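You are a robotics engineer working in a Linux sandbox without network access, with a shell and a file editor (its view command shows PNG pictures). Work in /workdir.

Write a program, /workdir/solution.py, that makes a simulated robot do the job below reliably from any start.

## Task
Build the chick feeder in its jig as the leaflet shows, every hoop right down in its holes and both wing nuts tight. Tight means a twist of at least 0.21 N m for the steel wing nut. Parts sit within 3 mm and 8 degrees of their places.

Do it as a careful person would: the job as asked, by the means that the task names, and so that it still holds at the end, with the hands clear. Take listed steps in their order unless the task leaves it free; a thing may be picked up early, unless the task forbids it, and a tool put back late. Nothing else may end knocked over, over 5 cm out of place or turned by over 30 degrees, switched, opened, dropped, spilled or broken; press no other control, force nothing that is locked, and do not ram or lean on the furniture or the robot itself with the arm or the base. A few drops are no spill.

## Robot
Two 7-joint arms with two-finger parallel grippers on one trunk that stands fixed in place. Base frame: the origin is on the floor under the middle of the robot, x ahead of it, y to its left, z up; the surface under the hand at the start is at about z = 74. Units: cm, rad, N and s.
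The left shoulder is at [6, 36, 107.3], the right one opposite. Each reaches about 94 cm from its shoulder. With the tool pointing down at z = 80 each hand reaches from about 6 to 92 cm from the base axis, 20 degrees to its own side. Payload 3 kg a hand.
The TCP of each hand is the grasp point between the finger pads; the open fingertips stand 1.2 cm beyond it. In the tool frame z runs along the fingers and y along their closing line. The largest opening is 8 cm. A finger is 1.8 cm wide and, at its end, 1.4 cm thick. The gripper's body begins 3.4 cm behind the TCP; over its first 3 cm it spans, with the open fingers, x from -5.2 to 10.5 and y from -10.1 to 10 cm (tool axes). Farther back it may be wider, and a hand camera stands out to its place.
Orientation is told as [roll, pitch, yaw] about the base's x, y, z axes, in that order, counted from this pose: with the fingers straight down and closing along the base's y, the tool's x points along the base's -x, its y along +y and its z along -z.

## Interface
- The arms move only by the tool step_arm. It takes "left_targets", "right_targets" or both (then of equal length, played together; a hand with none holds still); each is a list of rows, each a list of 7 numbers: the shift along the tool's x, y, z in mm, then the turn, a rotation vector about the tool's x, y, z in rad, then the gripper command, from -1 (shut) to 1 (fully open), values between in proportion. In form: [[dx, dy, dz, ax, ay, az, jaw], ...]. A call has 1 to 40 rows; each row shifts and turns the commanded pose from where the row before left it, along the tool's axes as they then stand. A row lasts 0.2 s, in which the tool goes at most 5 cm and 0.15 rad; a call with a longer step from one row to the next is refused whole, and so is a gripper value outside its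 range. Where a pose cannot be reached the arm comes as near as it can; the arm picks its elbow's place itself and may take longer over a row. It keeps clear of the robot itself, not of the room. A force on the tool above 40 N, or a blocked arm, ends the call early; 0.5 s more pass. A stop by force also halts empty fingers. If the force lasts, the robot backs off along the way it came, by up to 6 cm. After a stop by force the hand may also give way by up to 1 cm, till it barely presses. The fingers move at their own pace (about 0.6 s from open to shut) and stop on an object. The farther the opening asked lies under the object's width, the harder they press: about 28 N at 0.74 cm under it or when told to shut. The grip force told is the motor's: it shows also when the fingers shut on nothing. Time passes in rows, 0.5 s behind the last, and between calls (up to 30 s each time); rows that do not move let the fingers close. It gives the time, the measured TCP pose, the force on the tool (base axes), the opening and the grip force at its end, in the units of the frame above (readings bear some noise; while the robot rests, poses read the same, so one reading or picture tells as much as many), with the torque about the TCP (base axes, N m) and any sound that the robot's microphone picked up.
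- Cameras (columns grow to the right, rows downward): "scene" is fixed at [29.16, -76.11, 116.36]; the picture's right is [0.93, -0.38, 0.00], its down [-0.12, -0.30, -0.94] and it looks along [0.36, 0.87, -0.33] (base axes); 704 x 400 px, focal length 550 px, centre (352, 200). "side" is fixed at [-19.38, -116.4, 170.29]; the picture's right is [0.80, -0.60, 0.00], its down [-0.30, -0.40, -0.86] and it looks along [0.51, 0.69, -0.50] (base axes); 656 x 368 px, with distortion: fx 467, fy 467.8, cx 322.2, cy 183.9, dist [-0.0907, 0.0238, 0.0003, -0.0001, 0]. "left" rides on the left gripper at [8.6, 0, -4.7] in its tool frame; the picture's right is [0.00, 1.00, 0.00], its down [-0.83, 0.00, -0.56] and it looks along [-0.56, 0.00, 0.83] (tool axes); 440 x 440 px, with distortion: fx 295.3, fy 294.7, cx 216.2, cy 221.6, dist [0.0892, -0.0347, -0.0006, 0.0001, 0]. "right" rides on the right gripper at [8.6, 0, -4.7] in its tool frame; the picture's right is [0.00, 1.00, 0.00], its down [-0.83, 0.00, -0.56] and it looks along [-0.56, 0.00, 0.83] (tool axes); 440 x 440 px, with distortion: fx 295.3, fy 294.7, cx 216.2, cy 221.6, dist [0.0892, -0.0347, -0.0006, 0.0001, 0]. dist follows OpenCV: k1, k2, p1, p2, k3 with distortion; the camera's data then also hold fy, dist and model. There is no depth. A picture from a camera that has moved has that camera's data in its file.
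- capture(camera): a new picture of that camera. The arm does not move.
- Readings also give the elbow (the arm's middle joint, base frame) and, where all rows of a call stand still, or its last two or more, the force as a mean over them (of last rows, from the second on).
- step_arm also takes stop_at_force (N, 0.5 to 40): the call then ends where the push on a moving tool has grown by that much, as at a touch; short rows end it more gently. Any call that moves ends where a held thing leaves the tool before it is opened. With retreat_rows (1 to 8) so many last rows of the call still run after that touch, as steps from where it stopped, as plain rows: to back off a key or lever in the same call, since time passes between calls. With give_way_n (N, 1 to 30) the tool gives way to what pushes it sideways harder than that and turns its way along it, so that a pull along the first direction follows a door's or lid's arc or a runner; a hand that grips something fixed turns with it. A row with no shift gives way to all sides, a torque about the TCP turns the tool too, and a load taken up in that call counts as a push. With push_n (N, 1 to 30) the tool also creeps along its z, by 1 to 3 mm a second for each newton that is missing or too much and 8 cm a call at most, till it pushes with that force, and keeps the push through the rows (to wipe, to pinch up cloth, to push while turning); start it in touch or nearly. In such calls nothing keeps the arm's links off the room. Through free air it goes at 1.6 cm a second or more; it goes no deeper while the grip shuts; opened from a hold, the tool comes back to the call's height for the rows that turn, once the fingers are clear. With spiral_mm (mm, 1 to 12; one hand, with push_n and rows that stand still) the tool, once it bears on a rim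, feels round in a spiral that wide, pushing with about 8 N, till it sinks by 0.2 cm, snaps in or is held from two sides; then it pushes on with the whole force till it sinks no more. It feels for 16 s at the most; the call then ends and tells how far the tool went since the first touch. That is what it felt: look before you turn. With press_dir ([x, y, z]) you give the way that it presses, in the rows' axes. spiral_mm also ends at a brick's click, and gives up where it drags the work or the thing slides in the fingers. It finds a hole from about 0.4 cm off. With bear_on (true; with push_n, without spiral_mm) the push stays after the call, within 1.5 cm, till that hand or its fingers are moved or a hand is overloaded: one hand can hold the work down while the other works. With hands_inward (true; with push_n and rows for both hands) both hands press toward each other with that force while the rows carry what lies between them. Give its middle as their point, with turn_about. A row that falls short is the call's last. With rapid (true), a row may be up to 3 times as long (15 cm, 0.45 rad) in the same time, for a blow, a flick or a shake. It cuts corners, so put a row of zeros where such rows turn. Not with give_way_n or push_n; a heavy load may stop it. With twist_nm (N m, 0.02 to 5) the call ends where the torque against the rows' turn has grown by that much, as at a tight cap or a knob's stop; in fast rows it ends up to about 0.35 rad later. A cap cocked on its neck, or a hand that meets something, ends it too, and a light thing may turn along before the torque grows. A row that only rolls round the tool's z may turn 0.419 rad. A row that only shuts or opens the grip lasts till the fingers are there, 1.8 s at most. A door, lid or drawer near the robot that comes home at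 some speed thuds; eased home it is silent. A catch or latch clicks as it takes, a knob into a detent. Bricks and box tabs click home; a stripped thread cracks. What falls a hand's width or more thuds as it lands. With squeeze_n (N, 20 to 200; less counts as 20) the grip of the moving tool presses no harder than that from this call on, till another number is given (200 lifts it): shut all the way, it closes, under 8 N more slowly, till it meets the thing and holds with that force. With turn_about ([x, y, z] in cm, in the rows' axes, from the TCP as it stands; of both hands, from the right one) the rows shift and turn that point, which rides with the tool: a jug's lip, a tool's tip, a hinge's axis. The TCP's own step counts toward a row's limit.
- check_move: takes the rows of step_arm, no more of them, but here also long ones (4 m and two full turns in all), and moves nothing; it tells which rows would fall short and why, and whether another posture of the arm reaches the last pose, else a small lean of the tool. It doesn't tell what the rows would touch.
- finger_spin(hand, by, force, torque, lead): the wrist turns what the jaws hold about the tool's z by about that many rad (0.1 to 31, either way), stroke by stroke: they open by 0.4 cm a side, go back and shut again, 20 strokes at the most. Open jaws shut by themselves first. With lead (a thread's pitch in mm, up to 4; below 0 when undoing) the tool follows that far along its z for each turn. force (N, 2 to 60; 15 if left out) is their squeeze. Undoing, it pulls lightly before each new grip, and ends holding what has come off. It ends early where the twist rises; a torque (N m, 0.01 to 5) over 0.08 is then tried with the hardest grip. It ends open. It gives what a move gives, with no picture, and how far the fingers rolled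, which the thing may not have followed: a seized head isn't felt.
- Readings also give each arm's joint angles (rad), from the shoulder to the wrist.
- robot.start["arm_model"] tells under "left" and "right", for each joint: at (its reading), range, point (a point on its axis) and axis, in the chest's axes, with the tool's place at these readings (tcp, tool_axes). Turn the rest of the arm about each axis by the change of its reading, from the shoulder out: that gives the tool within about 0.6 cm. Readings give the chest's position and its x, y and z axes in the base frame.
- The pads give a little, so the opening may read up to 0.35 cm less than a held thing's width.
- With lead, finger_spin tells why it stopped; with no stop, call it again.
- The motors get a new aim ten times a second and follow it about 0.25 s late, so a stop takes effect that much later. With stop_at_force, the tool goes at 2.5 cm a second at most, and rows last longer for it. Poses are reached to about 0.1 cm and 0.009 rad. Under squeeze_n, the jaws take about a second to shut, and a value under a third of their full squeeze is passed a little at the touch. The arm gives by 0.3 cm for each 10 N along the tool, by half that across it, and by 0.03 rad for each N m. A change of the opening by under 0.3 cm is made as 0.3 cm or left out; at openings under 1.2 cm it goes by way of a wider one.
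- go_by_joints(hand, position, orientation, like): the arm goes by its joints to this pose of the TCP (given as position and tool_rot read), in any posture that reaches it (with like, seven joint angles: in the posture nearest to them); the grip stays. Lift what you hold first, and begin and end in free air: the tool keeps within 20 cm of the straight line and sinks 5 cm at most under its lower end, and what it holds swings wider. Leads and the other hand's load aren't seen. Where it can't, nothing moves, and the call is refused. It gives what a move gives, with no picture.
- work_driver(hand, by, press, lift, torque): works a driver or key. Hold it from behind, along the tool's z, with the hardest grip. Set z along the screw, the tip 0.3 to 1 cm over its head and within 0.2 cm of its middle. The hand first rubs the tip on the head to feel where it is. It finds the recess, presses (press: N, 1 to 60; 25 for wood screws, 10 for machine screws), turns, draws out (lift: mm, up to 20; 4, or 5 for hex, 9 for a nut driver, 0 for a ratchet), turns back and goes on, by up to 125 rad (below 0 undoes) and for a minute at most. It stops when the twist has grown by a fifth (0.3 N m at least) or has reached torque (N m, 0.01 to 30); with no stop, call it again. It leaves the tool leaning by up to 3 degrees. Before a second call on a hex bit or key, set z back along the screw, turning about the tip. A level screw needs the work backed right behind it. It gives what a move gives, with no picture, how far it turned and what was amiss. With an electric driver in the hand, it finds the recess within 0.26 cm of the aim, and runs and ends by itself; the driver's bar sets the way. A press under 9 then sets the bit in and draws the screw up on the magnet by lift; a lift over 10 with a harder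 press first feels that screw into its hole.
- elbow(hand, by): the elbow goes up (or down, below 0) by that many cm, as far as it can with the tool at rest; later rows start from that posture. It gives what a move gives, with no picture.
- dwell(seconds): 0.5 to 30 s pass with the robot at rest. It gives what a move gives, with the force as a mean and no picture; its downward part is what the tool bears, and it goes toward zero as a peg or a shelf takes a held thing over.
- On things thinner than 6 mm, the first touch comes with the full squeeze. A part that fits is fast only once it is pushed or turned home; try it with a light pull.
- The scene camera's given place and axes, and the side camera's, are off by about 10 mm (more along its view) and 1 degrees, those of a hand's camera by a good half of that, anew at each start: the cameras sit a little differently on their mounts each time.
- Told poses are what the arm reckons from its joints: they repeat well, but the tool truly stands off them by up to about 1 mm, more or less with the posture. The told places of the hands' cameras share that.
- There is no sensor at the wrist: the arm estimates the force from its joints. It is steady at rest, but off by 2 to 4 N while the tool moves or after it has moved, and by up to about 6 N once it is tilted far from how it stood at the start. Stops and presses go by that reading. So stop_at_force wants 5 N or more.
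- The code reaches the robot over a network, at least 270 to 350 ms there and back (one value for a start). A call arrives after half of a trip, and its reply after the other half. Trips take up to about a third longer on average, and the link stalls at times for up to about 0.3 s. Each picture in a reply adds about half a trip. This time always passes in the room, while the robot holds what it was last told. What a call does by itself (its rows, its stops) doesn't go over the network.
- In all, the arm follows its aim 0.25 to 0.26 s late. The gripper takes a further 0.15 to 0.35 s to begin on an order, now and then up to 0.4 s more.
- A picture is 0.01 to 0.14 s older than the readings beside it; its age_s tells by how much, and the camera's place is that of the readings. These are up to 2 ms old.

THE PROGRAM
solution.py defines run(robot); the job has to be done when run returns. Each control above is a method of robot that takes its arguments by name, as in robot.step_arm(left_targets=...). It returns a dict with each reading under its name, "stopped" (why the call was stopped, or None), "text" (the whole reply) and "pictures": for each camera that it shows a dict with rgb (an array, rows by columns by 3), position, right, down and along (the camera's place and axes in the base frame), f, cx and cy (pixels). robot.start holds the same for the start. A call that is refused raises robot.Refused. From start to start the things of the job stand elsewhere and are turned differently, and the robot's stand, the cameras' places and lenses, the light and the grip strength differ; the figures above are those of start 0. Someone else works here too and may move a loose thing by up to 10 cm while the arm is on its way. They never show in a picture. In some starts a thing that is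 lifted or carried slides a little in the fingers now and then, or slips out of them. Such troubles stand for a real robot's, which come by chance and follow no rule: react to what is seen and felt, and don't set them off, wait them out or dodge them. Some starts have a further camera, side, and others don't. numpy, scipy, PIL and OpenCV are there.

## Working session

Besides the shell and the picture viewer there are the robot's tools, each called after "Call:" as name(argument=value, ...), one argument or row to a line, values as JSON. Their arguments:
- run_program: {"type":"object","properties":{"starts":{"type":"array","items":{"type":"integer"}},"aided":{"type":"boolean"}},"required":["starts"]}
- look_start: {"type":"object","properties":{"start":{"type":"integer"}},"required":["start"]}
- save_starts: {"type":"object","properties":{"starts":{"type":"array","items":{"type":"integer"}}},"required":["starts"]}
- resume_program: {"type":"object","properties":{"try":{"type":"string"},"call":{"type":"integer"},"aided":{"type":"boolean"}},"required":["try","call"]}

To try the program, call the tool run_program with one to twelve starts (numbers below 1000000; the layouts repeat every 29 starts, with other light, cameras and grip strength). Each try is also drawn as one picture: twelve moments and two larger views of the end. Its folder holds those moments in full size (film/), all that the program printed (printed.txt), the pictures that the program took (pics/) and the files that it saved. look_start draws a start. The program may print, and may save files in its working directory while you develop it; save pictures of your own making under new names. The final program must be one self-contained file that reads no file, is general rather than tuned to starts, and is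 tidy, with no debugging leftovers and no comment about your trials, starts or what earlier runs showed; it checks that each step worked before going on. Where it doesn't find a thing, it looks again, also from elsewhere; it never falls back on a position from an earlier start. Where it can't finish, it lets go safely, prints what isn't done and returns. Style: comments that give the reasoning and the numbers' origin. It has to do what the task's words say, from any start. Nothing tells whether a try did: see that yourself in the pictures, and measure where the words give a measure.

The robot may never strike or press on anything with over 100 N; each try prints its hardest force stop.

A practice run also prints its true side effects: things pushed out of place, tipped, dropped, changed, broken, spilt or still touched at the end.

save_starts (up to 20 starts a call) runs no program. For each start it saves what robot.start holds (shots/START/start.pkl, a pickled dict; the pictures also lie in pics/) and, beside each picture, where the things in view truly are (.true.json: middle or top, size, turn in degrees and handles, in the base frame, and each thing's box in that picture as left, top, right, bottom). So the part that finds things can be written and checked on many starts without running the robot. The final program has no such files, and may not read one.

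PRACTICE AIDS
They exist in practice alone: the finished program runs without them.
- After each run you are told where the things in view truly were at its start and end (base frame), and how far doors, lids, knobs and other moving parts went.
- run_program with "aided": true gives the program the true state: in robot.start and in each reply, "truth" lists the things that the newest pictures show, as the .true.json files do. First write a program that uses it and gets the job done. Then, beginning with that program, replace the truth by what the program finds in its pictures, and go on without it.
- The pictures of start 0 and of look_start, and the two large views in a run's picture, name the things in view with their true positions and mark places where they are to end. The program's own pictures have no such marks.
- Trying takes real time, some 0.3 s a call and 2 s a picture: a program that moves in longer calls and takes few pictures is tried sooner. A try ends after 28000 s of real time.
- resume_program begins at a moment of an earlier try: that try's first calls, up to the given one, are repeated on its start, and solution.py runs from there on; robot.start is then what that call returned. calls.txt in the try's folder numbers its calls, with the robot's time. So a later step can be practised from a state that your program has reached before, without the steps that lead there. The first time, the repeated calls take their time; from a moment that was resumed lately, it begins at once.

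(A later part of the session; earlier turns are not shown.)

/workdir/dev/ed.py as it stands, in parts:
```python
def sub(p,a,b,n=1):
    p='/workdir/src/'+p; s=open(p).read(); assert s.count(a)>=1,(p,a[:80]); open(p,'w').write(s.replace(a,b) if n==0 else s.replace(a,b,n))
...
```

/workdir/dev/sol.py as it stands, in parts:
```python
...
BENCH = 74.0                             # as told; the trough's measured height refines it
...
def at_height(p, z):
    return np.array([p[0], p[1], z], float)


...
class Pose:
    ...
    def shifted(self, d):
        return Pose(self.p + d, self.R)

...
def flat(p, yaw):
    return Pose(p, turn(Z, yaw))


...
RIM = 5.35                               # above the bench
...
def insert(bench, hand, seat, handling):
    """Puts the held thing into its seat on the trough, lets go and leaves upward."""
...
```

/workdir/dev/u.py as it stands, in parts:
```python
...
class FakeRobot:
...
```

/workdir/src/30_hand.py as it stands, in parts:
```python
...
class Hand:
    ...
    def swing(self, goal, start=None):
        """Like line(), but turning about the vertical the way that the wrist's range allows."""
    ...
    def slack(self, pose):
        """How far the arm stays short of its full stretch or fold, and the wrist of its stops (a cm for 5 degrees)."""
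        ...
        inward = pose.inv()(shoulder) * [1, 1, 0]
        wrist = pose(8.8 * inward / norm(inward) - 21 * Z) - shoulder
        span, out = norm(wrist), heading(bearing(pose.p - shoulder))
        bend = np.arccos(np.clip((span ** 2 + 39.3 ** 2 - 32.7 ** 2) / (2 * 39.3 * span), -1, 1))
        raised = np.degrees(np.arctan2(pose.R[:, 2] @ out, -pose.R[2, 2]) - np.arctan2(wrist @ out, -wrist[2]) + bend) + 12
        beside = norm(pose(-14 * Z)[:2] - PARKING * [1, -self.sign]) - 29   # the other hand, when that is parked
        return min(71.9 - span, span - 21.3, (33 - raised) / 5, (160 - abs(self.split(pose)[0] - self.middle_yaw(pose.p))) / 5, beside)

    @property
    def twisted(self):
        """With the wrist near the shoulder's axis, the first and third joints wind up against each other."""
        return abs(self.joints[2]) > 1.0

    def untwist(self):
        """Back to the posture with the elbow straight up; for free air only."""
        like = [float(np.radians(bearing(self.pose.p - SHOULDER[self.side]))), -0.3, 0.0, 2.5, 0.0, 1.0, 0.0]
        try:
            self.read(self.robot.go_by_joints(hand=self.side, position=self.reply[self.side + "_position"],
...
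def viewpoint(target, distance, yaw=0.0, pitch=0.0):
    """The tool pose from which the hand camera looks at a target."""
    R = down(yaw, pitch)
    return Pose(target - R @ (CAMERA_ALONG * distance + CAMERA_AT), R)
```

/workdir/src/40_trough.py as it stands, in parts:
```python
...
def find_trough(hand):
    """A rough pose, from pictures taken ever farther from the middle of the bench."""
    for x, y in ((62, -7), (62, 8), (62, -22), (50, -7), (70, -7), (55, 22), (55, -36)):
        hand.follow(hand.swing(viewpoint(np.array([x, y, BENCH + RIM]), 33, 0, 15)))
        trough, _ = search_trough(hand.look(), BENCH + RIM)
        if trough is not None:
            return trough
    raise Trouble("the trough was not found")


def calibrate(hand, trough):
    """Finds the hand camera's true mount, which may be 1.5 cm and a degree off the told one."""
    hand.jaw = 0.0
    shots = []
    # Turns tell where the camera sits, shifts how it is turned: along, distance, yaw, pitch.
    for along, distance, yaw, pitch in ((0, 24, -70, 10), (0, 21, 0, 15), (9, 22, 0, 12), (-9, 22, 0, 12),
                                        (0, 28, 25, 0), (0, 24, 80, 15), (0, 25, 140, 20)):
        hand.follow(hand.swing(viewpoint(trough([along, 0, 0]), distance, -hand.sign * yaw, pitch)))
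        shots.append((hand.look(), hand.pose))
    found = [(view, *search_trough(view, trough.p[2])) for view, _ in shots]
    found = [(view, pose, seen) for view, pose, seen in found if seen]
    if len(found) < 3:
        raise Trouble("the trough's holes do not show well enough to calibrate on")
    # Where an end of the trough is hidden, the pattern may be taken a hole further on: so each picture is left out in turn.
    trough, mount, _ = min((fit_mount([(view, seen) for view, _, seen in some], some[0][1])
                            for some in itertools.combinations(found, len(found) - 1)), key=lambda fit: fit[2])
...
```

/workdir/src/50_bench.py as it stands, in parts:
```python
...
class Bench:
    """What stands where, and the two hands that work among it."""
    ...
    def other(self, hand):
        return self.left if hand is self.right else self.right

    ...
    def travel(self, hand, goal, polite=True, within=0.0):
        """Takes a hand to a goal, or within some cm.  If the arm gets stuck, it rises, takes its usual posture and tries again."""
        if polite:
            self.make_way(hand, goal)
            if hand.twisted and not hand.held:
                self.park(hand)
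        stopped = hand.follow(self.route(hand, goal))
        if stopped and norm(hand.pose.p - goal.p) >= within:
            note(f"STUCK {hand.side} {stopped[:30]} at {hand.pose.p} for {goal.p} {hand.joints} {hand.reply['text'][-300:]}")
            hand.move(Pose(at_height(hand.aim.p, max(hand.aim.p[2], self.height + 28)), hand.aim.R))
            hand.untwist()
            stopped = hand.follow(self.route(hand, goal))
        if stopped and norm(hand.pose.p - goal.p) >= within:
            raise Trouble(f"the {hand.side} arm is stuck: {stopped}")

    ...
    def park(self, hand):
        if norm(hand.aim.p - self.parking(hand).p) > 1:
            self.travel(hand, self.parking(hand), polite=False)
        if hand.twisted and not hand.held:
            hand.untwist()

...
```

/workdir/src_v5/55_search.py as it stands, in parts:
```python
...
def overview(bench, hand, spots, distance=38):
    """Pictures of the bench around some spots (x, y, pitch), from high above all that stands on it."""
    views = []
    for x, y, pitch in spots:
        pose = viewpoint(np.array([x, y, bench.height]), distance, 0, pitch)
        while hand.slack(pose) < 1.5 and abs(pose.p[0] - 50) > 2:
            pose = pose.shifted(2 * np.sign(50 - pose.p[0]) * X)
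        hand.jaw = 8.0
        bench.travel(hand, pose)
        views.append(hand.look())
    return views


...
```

```bash
cd /workdir && python3 - <<'E'
import sys; sys.path.insert(0,'dev')
from ed import *
sub('30_hand.py','''    @property
    def twisted(self):''','''    def within_reach(self, pose):
        """A pose for looking, drawn toward the middle of the arm's range if need be: at full stretch the elbow may lock."""
        way = at_height([50, 20 * self.sign], pose.p[2]) - pose.p
        return next((near for near in (pose.shifted(share * way) for share in np.linspace(0, 1, 31)) if self.slack(near) > 1.3), pose)

    @property
    def twisted(self):''')
sub('40_trough.py','hand.swing(viewpoint(np.array([x, y, BENCH + RIM]), 33, 0, 15))','hand.swing(hand.within_reach(viewpoint(np.array([x, y, BENCH + RIM]), 33, 0, 15)))')
sub('40_trough.py','hand.swing(viewpoint(trough([along, 0, 0]), distance, -hand.sign * yaw, pitch))','hand.swing(hand.within_reach(viewpoint(trough([along, 0, 0]), distance, -hand.sign * yaw, pitch)))')
sub('55_search.py','''        pose = viewpoint(np.array([x, y, bench.height]), distance, 0, pitch)
        while hand.slack(pose) < 1.5 and abs(pose.p[0] - 50) > 2:
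            pose = pose.shifted(2 * np.sign(50 - pose.p[0]) * X)
        hand.jaw = 8.0
        bench.travel(hand, pose)
''','''        hand.jaw = 8.0
        bench.travel(hand, hand.within_reach(viewpoint(np.array([x, y, bench.height]), distance, 0, pitch)))
''')
sub('50_bench.py','''            hand.untwist()
            stopped = hand.follow''','''            if polite and not self.other(hand).held:
                self.park(self.other(hand))
            hand.untwist()
            stopped = hand.follow''')
sub('50_bench.py','''If the arm gets stuck, it rises, takes its usual posture and tries again."""''','''

        If the arm gets stuck, it rises, sends the other one off, takes its usual posture and tries again.
        """''')
sub('50_bench.py','''within some cm.  

''','''within some cm.

''')
E
dev/build.sh e20; cd dev; cat > t8.py <<'E'
from u import *
B=Bench(FakeRobot())
for tx,ty in ((59,3),(64,-17),(69,-2)):
    T=flat([tx,ty,79.35],90)
    for h in B.hands:
        P=[viewpoint(T([a,0,0]),d,-h.sign*y,p) for a,d,y,p in ((0, 24, -70, 10), (0, 21, 0, 15), (9, 22, 0, 12), (-9, 22, 0, 12),(0, 28, 25, 0), (0, 24, 80, 15), (0, 25, 140, 20))]
        print((tx,ty),h.side,[np.round(h.within_reach(p).p-p.p)[:2].tolist() for p in P],round(min(h.slack(h.within_reach(p)) for p in P),1))
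P=[viewpoint(np.array([x,y,74.]),d,0,p) for d, spots in ((38, ((48, 8, 22), (48, 33, 22), (74, 30, 26), (74, 6, 28), (76, 4, 4))),(30, ((42, 2, 22), (42, 24, 22), (50, 46, 22), (66, 46, 22), (62, 26, 34),(80, 36, 22), (80, 18, 22), (78, 2, 26)))) for x,y,p in spots]
print([np.round(B.left.within_reach(p).p-p.p)[:2].tolist() for p in P])
E
python3 t8.py
```

```text
(59, 3) left [[0.0, 0.0], [0.0, 0.0], [0.0, 0.0], [0.0, 0.0], [0.0, 0.0], [0.0, 0.0], [0.0, 0.0]] 2.2
(59, 3) right [[0.0, 0.0], [0.0, 0.0], [0.0, 0.0], [0.0, 0.0], [0.0, 0.0], [0.0, 0.0], [0.0, 0.0]] 1.4
(64, -17) left [[-5.0, 14.0], [-2.0, 5.0], [0.0, 0.0], [-3.0, 11.0], [0.0, 0.0], [-2.0, 5.0], [-1.0, 2.0]] 1.4
(64, -17) right [[0.0, 0.0], [0.0, 0.0], [0.0, 0.0], [0.0, 0.0], [0.0, 0.0], [0.0, 0.0], [0.0, 0.0]] 5.0
(69, -2) left [[0.0, 0.0], [0.0, 0.0], [0.0, 0.0], [-2.0, 3.0], [0.0, 0.0], [0.0, 0.0], [0.0, 0.0]] 1.7
(69, -2) right [[0.0, 0.0], [0.0, 0.0], [-1.0, -1.0], [0.0, 0.0], [0.0, 0.0], [0.0, 0.0], [0.0, 0.0]] 1.9
[[0.0, 0.0], [0.0, 0.0], [-2.0, -1.0], [-8.0, 5.0], [0.0, 0.0], [0.0, 0.0], [0.0, 0.0], [0.0, 0.0], [0.0, 0.0], [0.0, 0.0], [-4.0, -2.0], [-6.0, 0.0], [-11.0, 7.0]]
```

```bash
cd /workdir && sed -i 's/((0, 24, -70, 10), (0, 21, 0, 15)/((0, 24, -62, 10), (0, 21, 0, 15)/' src/40_trough.py && dev/build.sh e20
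```

```text
(no output)
```

Call:
run_program(
  starts=[124,125,126,127,128,129,130,131,132,133,134,135],
  aided=true,
)

```text
start 124: the program ran to its end; ended at 1890 s after 923 calls; force stops 0; side effects: none; picture: runs/036_start124/film.png
truly, at the start (base frame, cm): trough partition middle [53.3, 16.1, 77.2], turned -128.0 degrees; trough partition middle [50.8, 12.9, 77.2], turned -128.0 degrees; wire hoop middle [78.7, 29.2, 77.5], turned -91.0 degrees; wire hoop middle [78.6, 25.9, 77.5], turned -91.0 degrees; wire hoop middle [78.6, 22.7, 77.5], turned -91.0 degrees; wire hoop middle [78.5, 19.5, 77.5], turned -91.0 degrees; wire hoop middle [78.5, 16.3, 77.5], turned -91.0 degrees; wire hoop middle [78.4, 13.2, 77.5], turned -91.0 degrees; wire hoop middle [78.3, 9.9, 77.5], turned -91.0 degrees; wire hoop middle [78.3, 6.8, 77.5], turned -91.0 degrees; fork bracket middle [76.8, -16.4, 80.2], turned 107.0 degrees; fork bracket middle [50.8, -11.7, 80.2], turned -136.0 degrees; red spinner bar middle [80.1, -36.8, 74.8], turned -175.0 degrees; steel wing nut middle [72.8, -0.1, 74.7], turned -117.0 degrees; steel wing nut middle [78.1, -27.4, 74.7], turned 47.0 degrees; partition block middle [52.1, 14.5, 75.0], turned -128.0 degrees
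truly, at the end (base frame, cm): trough partition middle [64.1, -7.5, 78.1], turned 90.0 degrees; trough partition middle [64.1, 3.7, 78.1], turned -90.0 degrees; wire hoop middle [64.1, 8.0, 80.9], turned -90.0 degrees; wire hoop middle [64.1, 5.2, 80.9], turned -90.0 degrees; wire hoop middle [64.2, 2.4, 80.9], turned -90.0 degrees; wire hoop middle [64.2, -0.4, 80.9], turned -90.0 degrees; wire hoop middle [64.2, -3.2, 80.9], turned -90.0 degrees; wire hoop middle [64.1, -6.0, 80.9], turned -90.0 degrees; wire hoop middle [64.1, -8.8, 80.9], turned 90.0 degrees; wire hoop middle [64.2, -11.6, 80.9], turned 90.0 degrees; fork bracket middle [64.2, 13.5, 81.7], turned 92.0 degrees; fork bracket middle [64.0, -17.2, 81.7], turned -89.0 degrees; red spinner bar middle [64.1, -1.9, 86.5], turned -91.0 degrees; steel wing nut middle [64.1, 14.7, 76.7], turned -57.0 degrees; steel wing nut middle [64.1, -18.5, 76.7], turned -49.0 degrees; partition block middle [52.1, 14.6, 75.0], turned -127.0 degrees
the chick feeder is built
[2, 3, 1, 2, 1, 1, 1, 1] 1888.8

start 125: the program ran to its end; ended at 1897 s after 1033 calls; force stops 0; side effects: none; picture: runs/036_start125/film.png
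truly, at the start (base frame, cm): trough partition middle [57.0, 26.2, 77.2], turned -83.0 degrees; trough partition middle [57.5, 22.3, 77.2], turned -83.0 degrees; wire hoop middle [76.6, 20.3, 77.5], turned -101.0 degrees; wire hoop middle [75.9, 17.0, 77.5], turned -101.0 degrees; wire hoop middle [75.4, 13.9, 77.5], turned -101.0 degrees; wire hoop middle [74.8, 10.7, 77.5], turned -101.0 degrees; wire hoop middle [74.2, 7.6, 77.5], turned -101.0 degrees; wire hoop middle [73.6, 4.6, 77.5], turned -101.0 degrees; wire hoop middle [73.0, 1.3, 77.5], turned -101.0 degrees; wire hoop middle [72.5, -1.7, 77.5], turned -101.0 degrees; fork bracket middle [53.2, -39.5, 80.2], turned -31.0 degrees; fork bracket middle [71.7, -36.8, 80.2], turned -152.0 degrees; red spinner bar middle [44.7, -1.4, 74.8], turned 74.0 degrees; steel wing nut middle [72.0, -15.7, 74.7], turned 60.0 degrees; steel wing nut middle [72.5, -26.9, 74.7], turned -145.0 degrees; feeder trough middle [59.0, -7.0, 77.3], turned -90.0 degrees
truly, at the end (base frame, cm): trough partition middle [59.0, -1.4, 78.1], turned -90.0 degrees; trough partition middle [59.0, -12.6, 78.1], turned -90.0 degrees; wire hoop middle [59.1, 3.1, 80.9], turned -90.0 degrees; wire hoop middle [59.1, 0.3, 80.9], turned -90.0 degrees; wire hoop middle [59.0, -2.5, 80.9], turned -90.0 degrees; wire hoop middle [59.1, -5.3, 80.9], turned -90.0 degrees; wire hoop middle [59.0, -8.1, 80.9], turned -90.0 degrees; wire hoop middle [59.0, -10.9, 80.9], turned -90.0 degrees; wire hoop middle [59.0, -13.7, 80.9], turned -90.0 degrees; wire hoop middle [59.0, -16.5, 80.9], turned -90.0 degrees; fork bracket middle [59.0, -22.3, 81.7], turned -91.0 degrees; fork bracket middle [59.0, 8.5, 81.7], turned 90.0 degrees; red spinner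 bar middle [44.7, -1.4, 74.8], turned 74.0 degrees; steel wing nut middle [40.2, 20.8, 75.0], turned -44.0 degrees; steel wing nut middle [59.1, 9.7, 76.7], turned 122.0 degrees; partition block middle [57.3, 24.2, 75.0], turned -83.0 degrees
the nut would not go into its place: looking again
  at [39.9 21.  74.4] t 1236.2
the nut is not where it seemed to be: looking again
  at [40.7 20.6 74. ] t 1258.5
the nut is not where it seemed to be: looking again
  at [ 95.6 -22.   74. ] t 1300.8
the nut is not on its stud: looking again
  at [58.9 10.  76.4] t 1763.2
the nut is not where it seemed to be: looking again
  at [92.8 18.8 74. ] t 1828.1
the nut is not where it seemed to be: looking again
  at [100.8  18.4  74. ] t 1847.7
the nut is not where it seemed to be: looking again
  at [96.4 18.8 74. ] t 1861.2
the nut is not where it seemed to be: looking again
  at [105.6  17.2  74. ] t 1876.1
a step went wrong 8 times.  Not done: left wing nut, right wing nut, setting the hoops upright, spinner bar
[8, 8, 8, 8, 8, 8, 8, 8] 1896.0

start 126: the program ran to its end; ended at 2002 s after 1035 calls; force stops 0; side effects: none; picture: runs/036_start126/film.png
truly, at the start (base frame, cm): trough partition middle [61.5, 39.0, 77.2], turned -110.0 degrees; trough partition middle [60.1, 35.2, 77.2], turned -110.0 degrees; wire hoop middle [73.3, 24.4, 77.5], turned -84.0 degrees; wire hoop middle [73.7, 21.1, 77.5], turned -84.0 degrees; wire hoop middle [74.0, 17.9, 77.5], turned -84.0 degrees; wire hoop middle [74.3, 14.8, 77.5], turned -84.0 degrees; wire hoop middle [74.7, 11.6, 77.5], turned -84.0 degrees; wire hoop middle [75.0, 8.5, 77.5], turned -84.0 degrees; wire hoop middle [75.3, 5.2, 77.5], turned -84.0 degrees; wire hoop middle [75.7, 2.1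, 77.5], turned -84.0 degrees; fork bracket middle [61.7, -26.4, 80.2], turned 116.0 degrees; fork bracket middle [73.2, -21.8, 80.2], turned -22.0 degrees; red spinner bar middle [40.4, -7.3, 74.8], turned 88.0 degrees; steel wing nut middle [77.8, -5.5, 74.7], turned 26.0 degrees; steel wing nut middle [75.8, -13.7, 74.7], turned -70.0 degrees; feeder trough middle [59.0, 3.0, 77.3], turned -90.0 degrees
truly, at the end (base frame, cm): trough partition middle [59.0, -2.5, 78.1], turned -90.0 degrees; trough partition middle [59.0, 8.6, 78.1], turned -90.0 degrees; wire hoop middle [58.9, 13.0, 80.9], turned -90.0 degrees; wire hoop middle [59.0, 10.2, 80.9], turned -90.0 degrees; wire hoop middle [59.0, 7.4, 80.9], turned -90.0 degrees; wire hoop middle [59.0, 4.6, 80.9], turned -90.0 degrees; wire hoop middle [59.1, 1.8, 80.9], turned -90.0 degrees; wire hoop middle [59.1, -0.9, 80.9], turned -90.0 degrees; wire hoop middle [59.1, -3.8, 80.9], turned -90.0 degrees; wire hoop middle [59.1, -6.6, 80.9], turned -90.0 degrees; fork bracket middle [59.0, 18.3, 81.7], turned 90.0 degrees; fork bracket middle [59.0, -12.3, 81.7], turned -86.0 degrees; red spinner bar middle [58.9, 3.2, 86.5], turned 90.0 degrees; steel wing nut middle [59.0, 19.7, 76.7], turned 127.0 degrees; steel wing nut middle [59.1, -13.5, 76.7], turned 131.0 degrees; partition block middle [60.8, 37.1, 75.0], turned -111.0 degrees
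the chick feeder is built
[2, 3, 3, 4, 2, 4, 3, 2] 2001.3

start 127: the program ran to its end; ended at 1962 s after 967 calls; force stops 0; side effects: none; picture: runs/036_start127/film.png
truly, at the start (base frame, cm): trough partition middle [54.2, 24.6, 77.2], turned -93.0 degrees; trough partition middle [53.9, 20.6, 77.2], turned -93.0 degrees; wire hoop middle [72.7, 15.3, 77.5], turned -83.0 degrees; wire hoop middle [73.1, 12.1, 77.5], turned -83.0 degrees; wire hoop middle [73.5, 8.9, 77.5], turned -83.0 degrees; wire hoop middle [73.9, 5.7, 77.5], turned -83.0 degrees; wire hoop middle [74.2, 2.5, 77.5], turned -83.0 degrees; wire hoop middle [74.6, -0.5, 77.5], turned -83.0 degrees; wire hoop middle [75.0, -3.8, 77.5], turned -83.0 degrees; wire hoop middle [75.4, -6.9, 77.5], turned -83.0 degrees; fork bracket middle [63.2, -38.9, 80.2], turned -80.0 degrees; fork bracket middle [51.4, -45.1, 80.2], turned -151.0 degrees; red spinner bar middle [79.4, -30.7, 74.8], turned -85.0 degrees; steel wing nut middle [72.1, -14.5, 74.7], turned 77.0 degrees; steel wing nut middle [71.0, -36.5, 74.7], turned 93.0 degrees; feeder trough middle [59.0, -12.0, 77.3], turned -90.0 degrees
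truly, at the end (base frame, cm): trough partition middle [59.0, -6.4, 78.1], turned -90.0 degrees; trough partition middle [58.9, -17.6, 78.1], turned -91.0 degrees; wire hoop middle [59.1, -2.3, 80.9], turned -90.0 degrees; wire hoop middle [59.1, -5.1, 80.9], turned -90.0 degrees; wire hoop middle [58.9, -7.9, 80.9], turned -90.0 degrees; wire hoop middle [59.0, -10.7, 80.9], turned -90.0 degrees; wire hoop middle [59.0, -13.5, 80.9], turned -90.0 degrees; wire hoop middle [59.0, -16.3, 80.9], turned -90.0 degrees; wire hoop middle [59.0, -19.1, 80.9], turned -90.0 degrees; wire hoop middle [58.9, -21.9, 80.9], turned -90.0 degrees; fork bracket middle [59.0, -27.5, 81.7], turned -92.0 degrees; fork bracket middle [59.0, 3.3, 81.7], turned 90.0 degrees; red spinner bar middle [59.1, -12.1, 86.5], turned -90.0 degrees; steel wing nut middle [59.1, 4.6, 76.7], turned -63.0 degrees; steel wing nut middle [58.9, -28.6, 76.7], turned 116.0 degrees; partition block middle [54.0, 22.8, 75.0], turned -93.0 degrees
the nut was not between the jaws: looking again
  at [ 40.9 -15.1  74.7] t 191.7
the chick feeder is built
[1, 1, 1, 1, 1, 1, 1, 1] 1961.4

start 128: the program ran to its end; ended at 1551 s after 897 calls; force stops 3, the hardest at 40 N; side effects: none; picture: runs/036_start128/film.png
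truly, at the start (base frame, cm): trough partition middle [57.1, 25.6, 77.2], turned -126.0 degrees; trough partition middle [54.7, 22.4, 77.2], turned -126.0 degrees; wire hoop middle [72.1, 21.0, 77.5], turned -79.0 degrees; wire hoop middle [72.7, 17.8, 77.5], turned -79.0 degrees; wire hoop middle [73.3, 14.6, 77.5], turned -79.0 degrees; wire hoop middle [73.8, 11.5, 77.5], turned -79.0 degrees; wire hoop middle [74.4, 8.3, 77.5], turned -79.0 degrees; wire hoop middle [75.0, 5.3, 77.5], turned -79.0 degrees; wire hoop middle [75.6, 2.0, 77.5], turned -79.0 degrees; wire hoop middle [76.2, -1.0, 77.5], turned -79.0 degrees; fork bracket middle [48.7, -18.2, 80.2], turned 134.0 degrees; fork bracket middle [54.5, -35.4, 80.2], turned -39.0 degrees; red spinner bar middle [79.3, -19.3, 74.8], turned -99.0 degrees; steel wing nut middle [68.2, -19.3, 74.7], turned -102.0 degrees; steel wing nut middle [72.8, -17.5, 74.7], turned -98.0 degrees; partition block middle [55.9, 24.0, 75.0], turned -126.0 degrees
truly, at the end (base frame, cm): trough partition middle [59.1, -12.6, 78.1], turned -90.0 degrees; trough partition middle [59.1, -1.4, 78.1], turned -90.0 degrees; wire hoop middle [59.2, 2.5, 80.9], turned -90.0 degrees; wire hoop middle [59.1, -0.3, 80.9], turned -90.0 degrees; wire hoop middle [59.2, -3.1, 80.9], turned -90.0 degrees; wire hoop middle [59.1, -5.9, 80.9], turned -90.0 degrees; wire hoop middle [59.0, -8.2, 80.9], turned -90.0 degrees; wire hoop middle [59.0, -11.5, 80.9], turned -90.0 degrees; wire hoop middle [59.0, -13.8, 80.9], turned -90.0 degrees; wire hoop middle [59.1, -16.6, 80.9], turned -90.0 degrees; fork bracket middle [59.1, 8.3, 81.7], turned 91.0 degrees; fork bracket middle [59.2, -22.3, 81.7], turned -92.0 degrees; red spinner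 bar middle [79.3, -19.3, 74.8], turned -99.0 degrees; steel wing nut middle [40.2, -42.2, 75.0], turned 0.0 degrees; steel wing nut middle [59.1, 9.6, 76.7], turned 139.0 degrees; partition block middle [55.9, 24.0, 75.0], turned -126.0 degrees
the nut is not on its stud: looking again
  at [59.2  9.3 76.1] t 1122.1
the left arm is stuck: stopped in row 2 (left hand): the force on the tool passed its limit at 40 N (the readings are from after the stop); the commanded pose is now the measured one.  Not done: left wing nut, right wing nut, setting the hoops upright, spinner bar
the left arm keeps its posture: it found no way there; nothing moved
[8, 8, 8, 8, 8, 8, 8, 8] 1550.1

start 129: the program ran to its end; ended at 1709 s after 888 calls; force stops 0; side effects: none; picture: runs/036_start129/film.png
truly, at the start (base frame, cm): trough partition middle [48.2, 19.5, 77.2], turned -111.0 degrees; trough partition middle [46.8, 15.8, 77.2], turned -111.0 degrees; wire hoop middle [77.1, 28.4, 77.5], turned -93.0 degrees; wire hoop middle [76.9, 25.1, 77.5], turned -93.0 degrees; wire hoop middle [76.8, 21.9, 77.5], turned -93.0 degrees; wire hoop middle [76.6, 18.7, 77.5], turned -93.0 degrees; wire hoop middle [76.5, 15.5, 77.5], turned -93.0 degrees; wire hoop middle [76.3, 12.4, 77.5], turned -93.0 degrees; wire hoop middle [76.2, 9.1, 77.5], turned -93.0 degrees; wire hoop middle [76.0, 6.0, 77.5], turned -93.0 degrees; fork bracket middle [69.3, -19.7, 80.2], turned 42.0 degrees; fork bracket middle [46.5, -19.9, 80.2], turned 66.0 degrees; red spinner bar middle [77.2, -21.1, 74.8], turned -91.0 degrees; steel wing nut middle [69.8, -11.5, 74.7], turned -112.0 degrees; steel wing nut middle [61.8, -25.8, 74.7], turned 178.0 degrees; partition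 block middle [47.5, 17.7, 75.0], turned -111.0 degrees
truly, at the end (base frame, cm): trough partition middle [59.1, 3.6, 78.1], turned -90.0 degrees; trough partition middle [59.1, -7.6, 78.1], turned -90.0 degrees; wire hoop middle [59.0, 8.1, 80.9], turned -90.0 degrees; wire hoop middle [59.0, 5.3, 80.9], turned -90.0 degrees; wire hoop middle [59.1, 2.5, 80.9], turned -90.0 degrees; wire hoop middle [59.0, -0.3, 80.9], turned -90.0 degrees; wire hoop middle [59.1, -3.5, 80.9], turned -90.0 degrees; wire hoop middle [59.0, -5.9, 80.9], turned -90.0 degrees; wire hoop middle [59.1, -9.3, 80.9], turned -90.0 degrees; wire hoop middle [59.0, -12.0, 80.9], turned -90.0 degrees; fork bracket middle [59.0, -17.5, 81.7], turned -88.0 degrees; fork bracket middle [59.1, 13.3, 81.7], turned 89.0 degrees; red spinner bar middle [77.2, -21.1, 74.8], turned -91.0 degrees; steel wing nut middle [59.1, 14.6, 76.7], turned -47.0 degrees; steel wing nut middle [59.1, -18.6, 77.0], turned 134.0 degrees; partition block middle [47.5, 17.6, 75.0], turned -111.0 degrees
the nut is not on its stud: looking again
  at [ 59.  -18.3  76.2] t 1396.4
the nut is not where it seemed to be: looking again
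  at [94.  22.4 74. ] t 1469.0
the nut is not where it seemed to be: looking again
  at [98.8 22.  74. ] t 1486.1
the nut is not where it seemed to be: looking again
  at [90.  22.4 74. ] t 1507.1
the nut is not where it seemed to be: looking again
  at [ 94.  -18.8  74. ] t 1572.7
the nut is not where it seemed to be: looking again
  at [104.4 -24.   74. ] t 1579.2
the nut is not where it seemed to be: looking again
  at [ 98.4 -18.4  74. ] t 1583.7
the nut is not to be found.  Not done: right wing nut, setting the hoops upright, spinner bar
[8, 8, 8, 8, 1, 8, 8, 4] 1708.4

start 130: the program ran to its end; ended at 2239 s after 1087 calls; force stops 0; side effects: none; picture: runs/036_start130/film.png
truly, at the start (base frame, cm): trough partition middle [69.4, 38.9, 77.2], turned -118.0 degrees; trough partition middle [67.6, 35.3, 77.2], turned -118.0 degrees; wire hoop middle [80.2, 29.6, 77.5], turned -88.0 degrees; wire hoop middle [80.3, 26.3, 77.5], turned -88.0 degrees; wire hoop middle [80.4, 23.1, 77.5], turned -88.0 degrees; wire hoop middle [80.5, 19.9, 77.5], turned -88.0 degrees; wire hoop middle [80.7, 16.7, 77.5], turned -88.0 degrees; wire hoop middle [80.8, 13.6, 77.5], turned -88.0 degrees; wire hoop middle [80.9, 10.3, 77.5], turned -88.0 degrees; wire hoop middle [81.0, 7.2, 77.5], turned -88.0 degrees; fork bracket middle [40.9, -8.0, 80.2], turned 174.0 degrees; fork bracket middle [70.3, -28.9, 80.2], turned -71.0 degrees; red spinner bar middle [76.8, -20.4, 74.8], turned 94.0 degrees; steel wing nut middle [83.1, -1.2, 74.7], turned 174.0 degrees; steel wing nut middle [71.7, -13.9, 74.7], turned 97.0 degrees; feeder trough middle [64.0, 3.0, 77.3], turned -90.0 degrees
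truly, at the end (base frame, cm): trough partition middle [64.1, -2.6, 78.1], turned -90.0 degrees; trough partition middle [64.1, 8.5, 78.1], turned -90.0 degrees; wire hoop middle [64.0, 12.7, 80.9], turned -90.0 degrees; wire hoop middle [64.0, 9.9, 80.9], turned -90.0 degrees; wire hoop middle [64.1, 7.1, 80.9], turned -90.0 degrees; wire hoop middle [64.1, 4.3, 80.9], turned -90.0 degrees; wire hoop middle [64.2, 1.5, 80.9], turned -90.0 degrees; wire hoop middle [64.1, -1.3, 80.9], turned -90.0 degrees; wire hoop middle [64.2, -4.1, 80.9], turned -90.0 degrees; wire hoop middle [64.1, -7.0, 80.9], turned -90.0 degrees; fork bracket middle [64.0, 18.3, 81.7], turned 89.0 degrees; fork bracket middle [64.0, -12.3, 81.7], turned -91.0 degrees; red spinner bar middle [64.1, 3.0, 86.5], turned 90.0 degrees; steel wing nut middle [64.1, 19.6, 76.7], turned 109.0 degrees; steel wing nut middle [64.1, -13.6, 76.7], turned -60.0 degrees; partition block middle [68.5, 37.1, 75.0], turned -121.0 degrees
the nut could not be reached without touching something: looking again
  at [ 70.7 -14.   74.7] t 226.6
the nut could not be reached without touching something: looking again
  at [ 70.7 -14.   74.7] t 263.0
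the chick feeder is built
[1, 1, 1, 1, 1, 1, 1, 2] 2238.3

start 131: the program ran to its end; ended at 1476 s after 825 calls; force stops 0; side effects: none; picture: runs/036_start131/film.png
truly, at the start (base frame, cm): trough partition middle [48.5, 25.4, 77.2], turned -91.0 degrees; trough partition middle [48.5, 21.4, 77.2], turned -91.0 degrees; wire hoop middle [77.3, 32.9, 77.5], turned -102.0 degrees; wire hoop middle [76.6, 29.6, 77.5], turned -102.0 degrees; wire hoop middle [75.9, 26.5, 77.5], turned -102.0 degrees; wire hoop middle [75.3, 23.4, 77.5], turned -102.0 degrees; wire hoop middle [74.6, 20.2, 77.5], turned -102.0 degrees; wire hoop middle [74.0, 17.2, 77.5], turned -102.0 degrees; wire hoop middle [73.3, 14.0, 77.5], turned -102.0 degrees; wire hoop middle [72.6, 10.9, 77.5], turned -102.0 degrees; fork bracket middle [46.0, -32.8, 80.2], turned -93.0 degrees; fork bracket middle [57.8, -29.6, 80.2], turned -163.0 degrees; red spinner bar middle [79.1, -10.2, 74.8], turned -97.0 degrees; steel wing nut middle [69.0, 2.9, 74.7], turned -76.0 degrees; steel wing nut middle [70.4, -12.6, 74.7], turned 11.0 degrees; feeder trough middle [59.0, 3.0, 77.3], turned -90.0 degrees
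truly, at the end (base frame, cm): trough partition middle [59.1, 8.7, 78.1], turned -90.0 degrees; trough partition middle [59.1, -2.5, 78.1], turned -90.0 degrees; wire hoop middle [59.1, 13.2, 80.9], turned -90.0 degrees; wire hoop middle [59.1, 10.4, 80.9], turned -90.0 degrees; wire hoop middle [59.1, 7.6, 80.9], turned -90.0 degrees; wire hoop middle [59.0, 4.8, 80.9], turned -90.0 degrees; wire hoop middle [59.1, 2.0, 80.9], turned -90.0 degrees; wire hoop middle [59.1, -1.4, 80.9], turned -90.0 degrees; wire hoop middle [59.1, -3.6, 80.9], turned -90.0 degrees; wire hoop middle [59.0, -6.4, 80.9], turned -90.0 degrees; fork bracket middle [59.0, -12.3, 81.7], turned -87.0 degrees; fork bracket middle [59.1, 18.5, 81.7], turned 92.0 degrees; red spinner bar middle [79.1, -10.2, 74.8], turned -97.0 degrees; steel wing nut middle [59.1, 19.7, 76.7], turned -66.0 degrees; steel wing nut middle [59.1, -13.5, 77.1], turned 134.0 degrees; partition block middle [48.5, 23.5, 75.0], turned -94.0 degrees
the nut is not on its stud: looking again
  at [ 58.9 -13.4  76.2] t 1310.5
the nut is not where it seemed to be: looking again
  at [93.2 25.6 74. ] t 1432.1
the nut is not where it seemed to be: looking again
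  at [98.4 25.6 74. ] t 1439.1
the nut is not where it seemed to be: looking again
  at [103.6  24.8  74. ] t 1444.8
the nut is not where it seemed to be: looking again
  at [104.  28.  74.] t 1449.2
the nut is not where it seemed to be: looking again
  at [103.6  32.   74. ] t 1453.3
the nut is not where it seemed to be: looking again
  at [104.   35.2  74. ] t 1457.3
the nut is not where it seemed to be: looking again
  at [104.   39.2  74. ] t 1462.3
a step went wrong 8 times.  Not done: right wing nut, setting the hoops upright, spinner bar
[8, 8, 8, 8, 8, 8, 8, 8] 1475.8

start 132: the program ran to its end; ended at 2010 s after 1008 calls; force stops 0; side effects: none; picture: runs/036_start132/film.png
truly, at the start (base frame, cm): trough partition middle [58.5, 25.9, 77.2], turned -63.0 degrees; trough partition middle [60.3, 22.3, 77.2], turned -63.0 degrees; wire hoop middle [74.9, 14.9, 77.5], turned -94.0 degrees; wire hoop middle [74.7, 11.6, 77.5], turned -94.0 degrees; wire hoop middle [74.4, 8.4, 77.5], turned -94.0 degrees; wire hoop middle [74.2, 5.2, 77.5], turned -94.0 degrees; wire hoop middle [74.0, 2.0, 77.5], turned -94.0 degrees; wire hoop middle [73.7, -1.1, 77.5], turned -94.0 degrees; wire hoop middle [73.5, -4.4, 77.5], turned -94.0 degrees; wire hoop middle [73.3, -7.5, 77.5], turned -94.0 degrees; fork bracket middle [56.5, -40.9, 80.2], turned 141.0 degrees; fork bracket middle [48.8, -24.6, 80.2], turned 172.0 degrees; red spinner bar middle [76.2, -26.4, 74.8], turned 94.0 degrees; steel wing nut middle [67.8, -16.3, 74.7], turned 38.0 degrees; steel wing nut middle [69.8, -21.4, 74.7], turned 101.0 degrees; partition block middle [59.4, 24.1, 75.0], turned -63.0 degrees
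truly, at the end (base frame, cm): trough partition middle [59.1, -1.3, 78.1], turned -90.0 degrees; trough partition middle [59.2, -12.5, 78.1], turned -90.0 degrees; wire hoop middle [59.1, 3.0, 80.9], turned -90.0 degrees; wire hoop middle [59.1, 0.2, 80.9], turned -90.0 degrees; wire hoop middle [59.0, -2.5, 80.9], turned -90.0 degrees; wire hoop middle [59.1, -5.4, 80.9], turned -90.0 degrees; wire hoop middle [59.1, -8.2, 80.9], turned -90.0 degrees; wire hoop middle [59.1, -11.0, 80.9], turned -90.0 degrees; wire hoop middle [59.1, -13.8, 80.9], turned -90.0 degrees; wire hoop middle [59.1, -16.6, 80.9], turned -90.0 degrees; fork bracket middle [59.0, 8.4, 81.7], turned 88.0 degrees; fork bracket middle [59.0, -22.3, 81.7], turned -89.0 degrees; red spinner bar middle [59.0, -7.0, 86.5], turned -90.0 degrees; steel wing nut middle [59.1, 9.7, 76.7], turned -43.0 degrees; steel wing nut middle [59.1, -23.5, 76.7], turned -35.0 degrees; partition block middle [59.4, 24.2, 75.0], turned -63.0 degrees
the nut slipped out of the jaws: looking again
  at [ 40.  -13.4  77.2] t 269.4
the chick feeder is built
[1, 1, 3, 1, 1, 2, 1, 1] 2009.2

start 133: the program ran to its end; ended at 1748 s after 921 calls; force stops 0; side effects: none; picture: runs/036_start133/film.png
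truly, at the start (base frame, cm): trough partition middle [55.4, 24.5, 77.2], turned -88.0 degrees; trough partition middle [55.6, 20.5, 77.2], turned -88.0 degrees; wire hoop middle [74.5, 20.1, 77.5], turned -97.0 degrees; wire hoop middle [74.1, 16.8, 77.5], turned -97.0 degrees; wire hoop middle [73.7, 13.6, 77.5], turned -97.0 degrees; wire hoop middle [73.3, 10.4, 77.5], turned -97.0 degrees; wire hoop middle [72.9, 7.3, 77.5], turned -97.0 degrees; wire hoop middle [72.5, 4.2, 77.5], turned -97.0 degrees; wire hoop middle [72.1, 0.9, 77.5], turned -97.0 degrees; wire hoop middle [71.7, -2.2, 77.5], turned -97.0 degrees; fork bracket middle [57.2, -35.2, 80.2], turned -85.0 degrees; fork bracket middle [63.8, -44.9, 80.2], turned -156.0 degrees; red spinner bar middle [42.4, -21.1, 74.8], turned 71.0 degrees; steel wing nut middle [75.3, -14.9, 74.7], turned -77.0 degrees; steel wing nut middle [69.7, -32.5, 74.7], turned 132.0 degrees; partition block middle [55.5, 22.5, 75.0], turned -88.0 degrees
truly, at the end (base frame, cm): trough partition middle [59.1, -1.4, 78.1], turned -90.0 degrees; trough partition middle [59.0, -12.6, 78.1], turned -90.0 degrees; wire hoop middle [59.1, 2.9, 80.9], turned -90.0 degrees; wire hoop middle [59.1, 0.1, 80.9], turned -90.0 degrees; wire hoop middle [59.1, -2.7, 80.9], turned -90.0 degrees; wire hoop middle [59.1, -5.5, 80.9], turned -90.0 degrees; wire hoop middle [59.1, -8.3, 80.9], turned -90.0 degrees; wire hoop middle [59.1, -11.1, 80.9], turned -90.0 degrees; wire hoop middle [59.1, -13.9, 80.9], turned -90.0 degrees; wire hoop middle [59.1, -16.7, 80.9], turned -90.0 degrees; fork bracket middle [59.0, -22.4, 81.7], turned -90.0 degrees; fork bracket middle [59.0, 8.2, 81.7], turned 89.0 degrees; red spinner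 bar middle [59.0, -6.9, 86.5], turned 90.0 degrees; steel wing nut middle [59.1, 9.6, 76.7], turned -58.0 degrees; steel wing nut middle [59.1, -23.6, 76.7], turned 112.0 degrees; partition block middle [55.5, 22.3, 75.0], turned -88.0 degrees
the chick feeder is built
[3, 2, 1, 3, 1, 2, 1, 2] 1747.6

start 134: the program ran to its end; ended at 2172 s after 1083 calls; force stops 0; side effects: none; picture: runs/036_start134/film.png
truly, at the start (base frame, cm): trough partition middle [51.4, 26.5, 77.2], turned -103.0 degrees; trough partition middle [50.5, 22.6, 77.2], turned -103.0 degrees; wire hoop middle [75.7, 28.0, 77.5], turned -88.0 degrees; wire hoop middle [75.9, 24.6, 77.5], turned -88.0 degrees; wire hoop middle [76.0, 21.4, 77.5], turned -88.0 degrees; wire hoop middle [76.1, 18.3, 77.5], turned -88.0 degrees; wire hoop middle [76.2, 15.1, 77.5], turned -88.0 degrees; wire hoop middle [76.4, 12.0, 77.5], turned -88.0 degrees; wire hoop middle [76.5, 8.7, 77.5], turned -88.0 degrees; wire hoop middle [76.6, 5.6, 77.5], turned -88.0 degrees; fork bracket middle [45.5, -14.9, 80.2], turned 43.0 degrees; fork bracket middle [61.7, -29.9, 80.2], turned 83.0 degrees; red spinner bar middle [78.9, -23.6, 74.8], turned -86.0 degrees; steel wing nut middle [67.1, -10.3, 74.7], turned -78.0 degrees; steel wing nut middle [72.1, -3.6, 75.0], turned -75.0 degrees; partition block middle [50.9, 24.6, 75.0], turned -103.0 degrees
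truly, at the end (base frame, cm): trough partition middle [59.1, 3.6, 78.1], turned -90.0 degrees; trough partition middle [59.1, -7.5, 78.1], turned -90.0 degrees; wire hoop middle [59.0, 7.7, 80.9], turned -90.0 degrees; wire hoop middle [59.1, 4.9, 80.9], turned -90.0 degrees; wire hoop middle [59.1, 2.1, 80.9], turned -90.0 degrees; wire hoop middle [59.2, -0.7, 80.9], turned -90.0 degrees; wire hoop middle [59.2, -3.5, 80.9], turned -90.0 degrees; wire hoop middle [59.1, -6.3, 80.9], turned -90.0 degrees; wire hoop middle [59.1, -9.1, 80.9], turned -90.0 degrees; wire hoop middle [59.1, -11.9, 80.9], turned -90.0 degrees; fork bracket middle [59.0, -17.2, 81.7], turned -90.0 degrees; fork bracket middle [59.0, 13.3, 81.7], turned 88.0 degrees; red spinner bar middle [59.0, -2.0, 86.5], turned -90.0 degrees; steel wing nut middle [59.1, 14.6, 76.7], turned -69.0 degrees; steel wing nut middle [59.1, -18.6, 76.7], turned 123.0 degrees; partition block middle [51.0, 24.5, 75.0], turned -106.0 degrees
the nut slipped out of the jaws: looking again
  at [44.5 -0.4 83.5] t 145.6
the chick feeder is built
[0, 1, 1, 0, 0, 1, 0, 1] 2170.7

start 135: the program ran to its end; ended at 1608 s after 830 calls; force stops 0; side effects: none; picture: runs/036_start135/film.png
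truly, at the start (base frame, cm): trough partition middle [55.8, 31.9, 77.2], turned -106.0 degrees; trough partition middle [54.6, 28.1, 77.2], turned -106.0 degrees; wire hoop middle [75.8, 26.7, 77.5], turned -97.0 degrees; wire hoop middle [75.4, 23.4, 77.5], turned -97.0 degrees; wire hoop middle [75.0, 20.2, 77.5], turned -97.0 degrees; wire hoop middle [74.6, 17.0, 77.5], turned -97.0 degrees; wire hoop middle [74.2, 13.8, 77.5], turned -97.0 degrees; wire hoop middle [73.8, 10.8, 77.5], turned -97.0 degrees; wire hoop middle [73.4, 7.5, 77.5], turned -97.0 degrees; wire hoop middle [73.1, 4.4, 77.5], turned -97.0 degrees; fork bracket middle [71.6, -24.3, 80.2], turned 28.0 degrees; fork bracket middle [47.0, -16.7, 80.2], turned 71.0 degrees; red spinner bar middle [78.0, -20.1, 74.8], turned -90.0 degrees; steel wing nut middle [68.3, -6.2, 74.7], turned 16.0 degrees; steel wing nut middle [72.2, -14.7, 74.7], turned -121.0 degrees; partition block middle [55.2, 30.0, 75.0], turned -106.0 degrees
truly, at the end (base frame, cm): trough partition middle [59.1, -7.6, 78.1], turned -90.0 degrees; trough partition middle [59.1, 3.6, 78.1], turned -90.0 degrees; wire hoop middle [59.0, 7.4, 80.9], turned -90.0 degrees; wire hoop middle [59.0, 4.6, 80.9], turned -90.0 degrees; wire hoop middle [59.0, 1.8, 80.9], turned -90.0 degrees; wire hoop middle [59.1, -1.0, 80.9], turned -90.0 degrees; wire hoop middle [59.1, -3.8, 80.9], turned -90.0 degrees; wire hoop middle [59.1, -6.6, 80.9], turned -90.0 degrees; wire hoop middle [59.1, -9.4, 80.9], turned -90.0 degrees; wire hoop middle [59.0, -12.2, 80.9], turned -90.0 degrees; fork bracket middle [59.1, -17.6, 81.7], turned -86.0 degrees; fork bracket middle [59.2, 13.2, 81.7], turned 92.0 degrees; red spinner bar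 middle [78.0, -20.1, 74.8], turned -90.0 degrees; steel wing nut middle [59.1, 14.5, 76.7], turned 125.0 degrees; steel wing nut middle [59.1, -18.7, 76.9], turned 136.0 degrees; partition block middle [55.3, 30.1, 75.0], turned -107.0 degrees
the nut is not on its stud: looking again
  at [ 58.9 -18.4  76.2] t 1481.1
the nut is not where it seemed to be: looking again
  at [68.9 -7.6 74. ] t 1509.3
the nut is not where it seemed to be: looking again
  at [78.9  5.6 74. ] t 1529.8
the nut is not where it seemed to be: looking again
  at [91.6 18.8 74. ] t 1574.7
the nut is not where it seemed to be: looking again
  at [97.2 18.4 74. ] t 1584.3
the nut is not where it seemed to be: looking again
  at [101.2  18.4  74. ] t 1588.5
the nut is not where it seemed to be: looking again
  at [113.2  15.2  74. ] t 1593.4
the nut is not where it seemed to be: looking again
  at [104.   22.8  74. ] t 1597.9
a step went wrong 8 times.  Not done: right wing nut, setting the hoops upright, spinner bar
[8, 8, 8, 8, 8, 8, 8, 8] 1607.1
```

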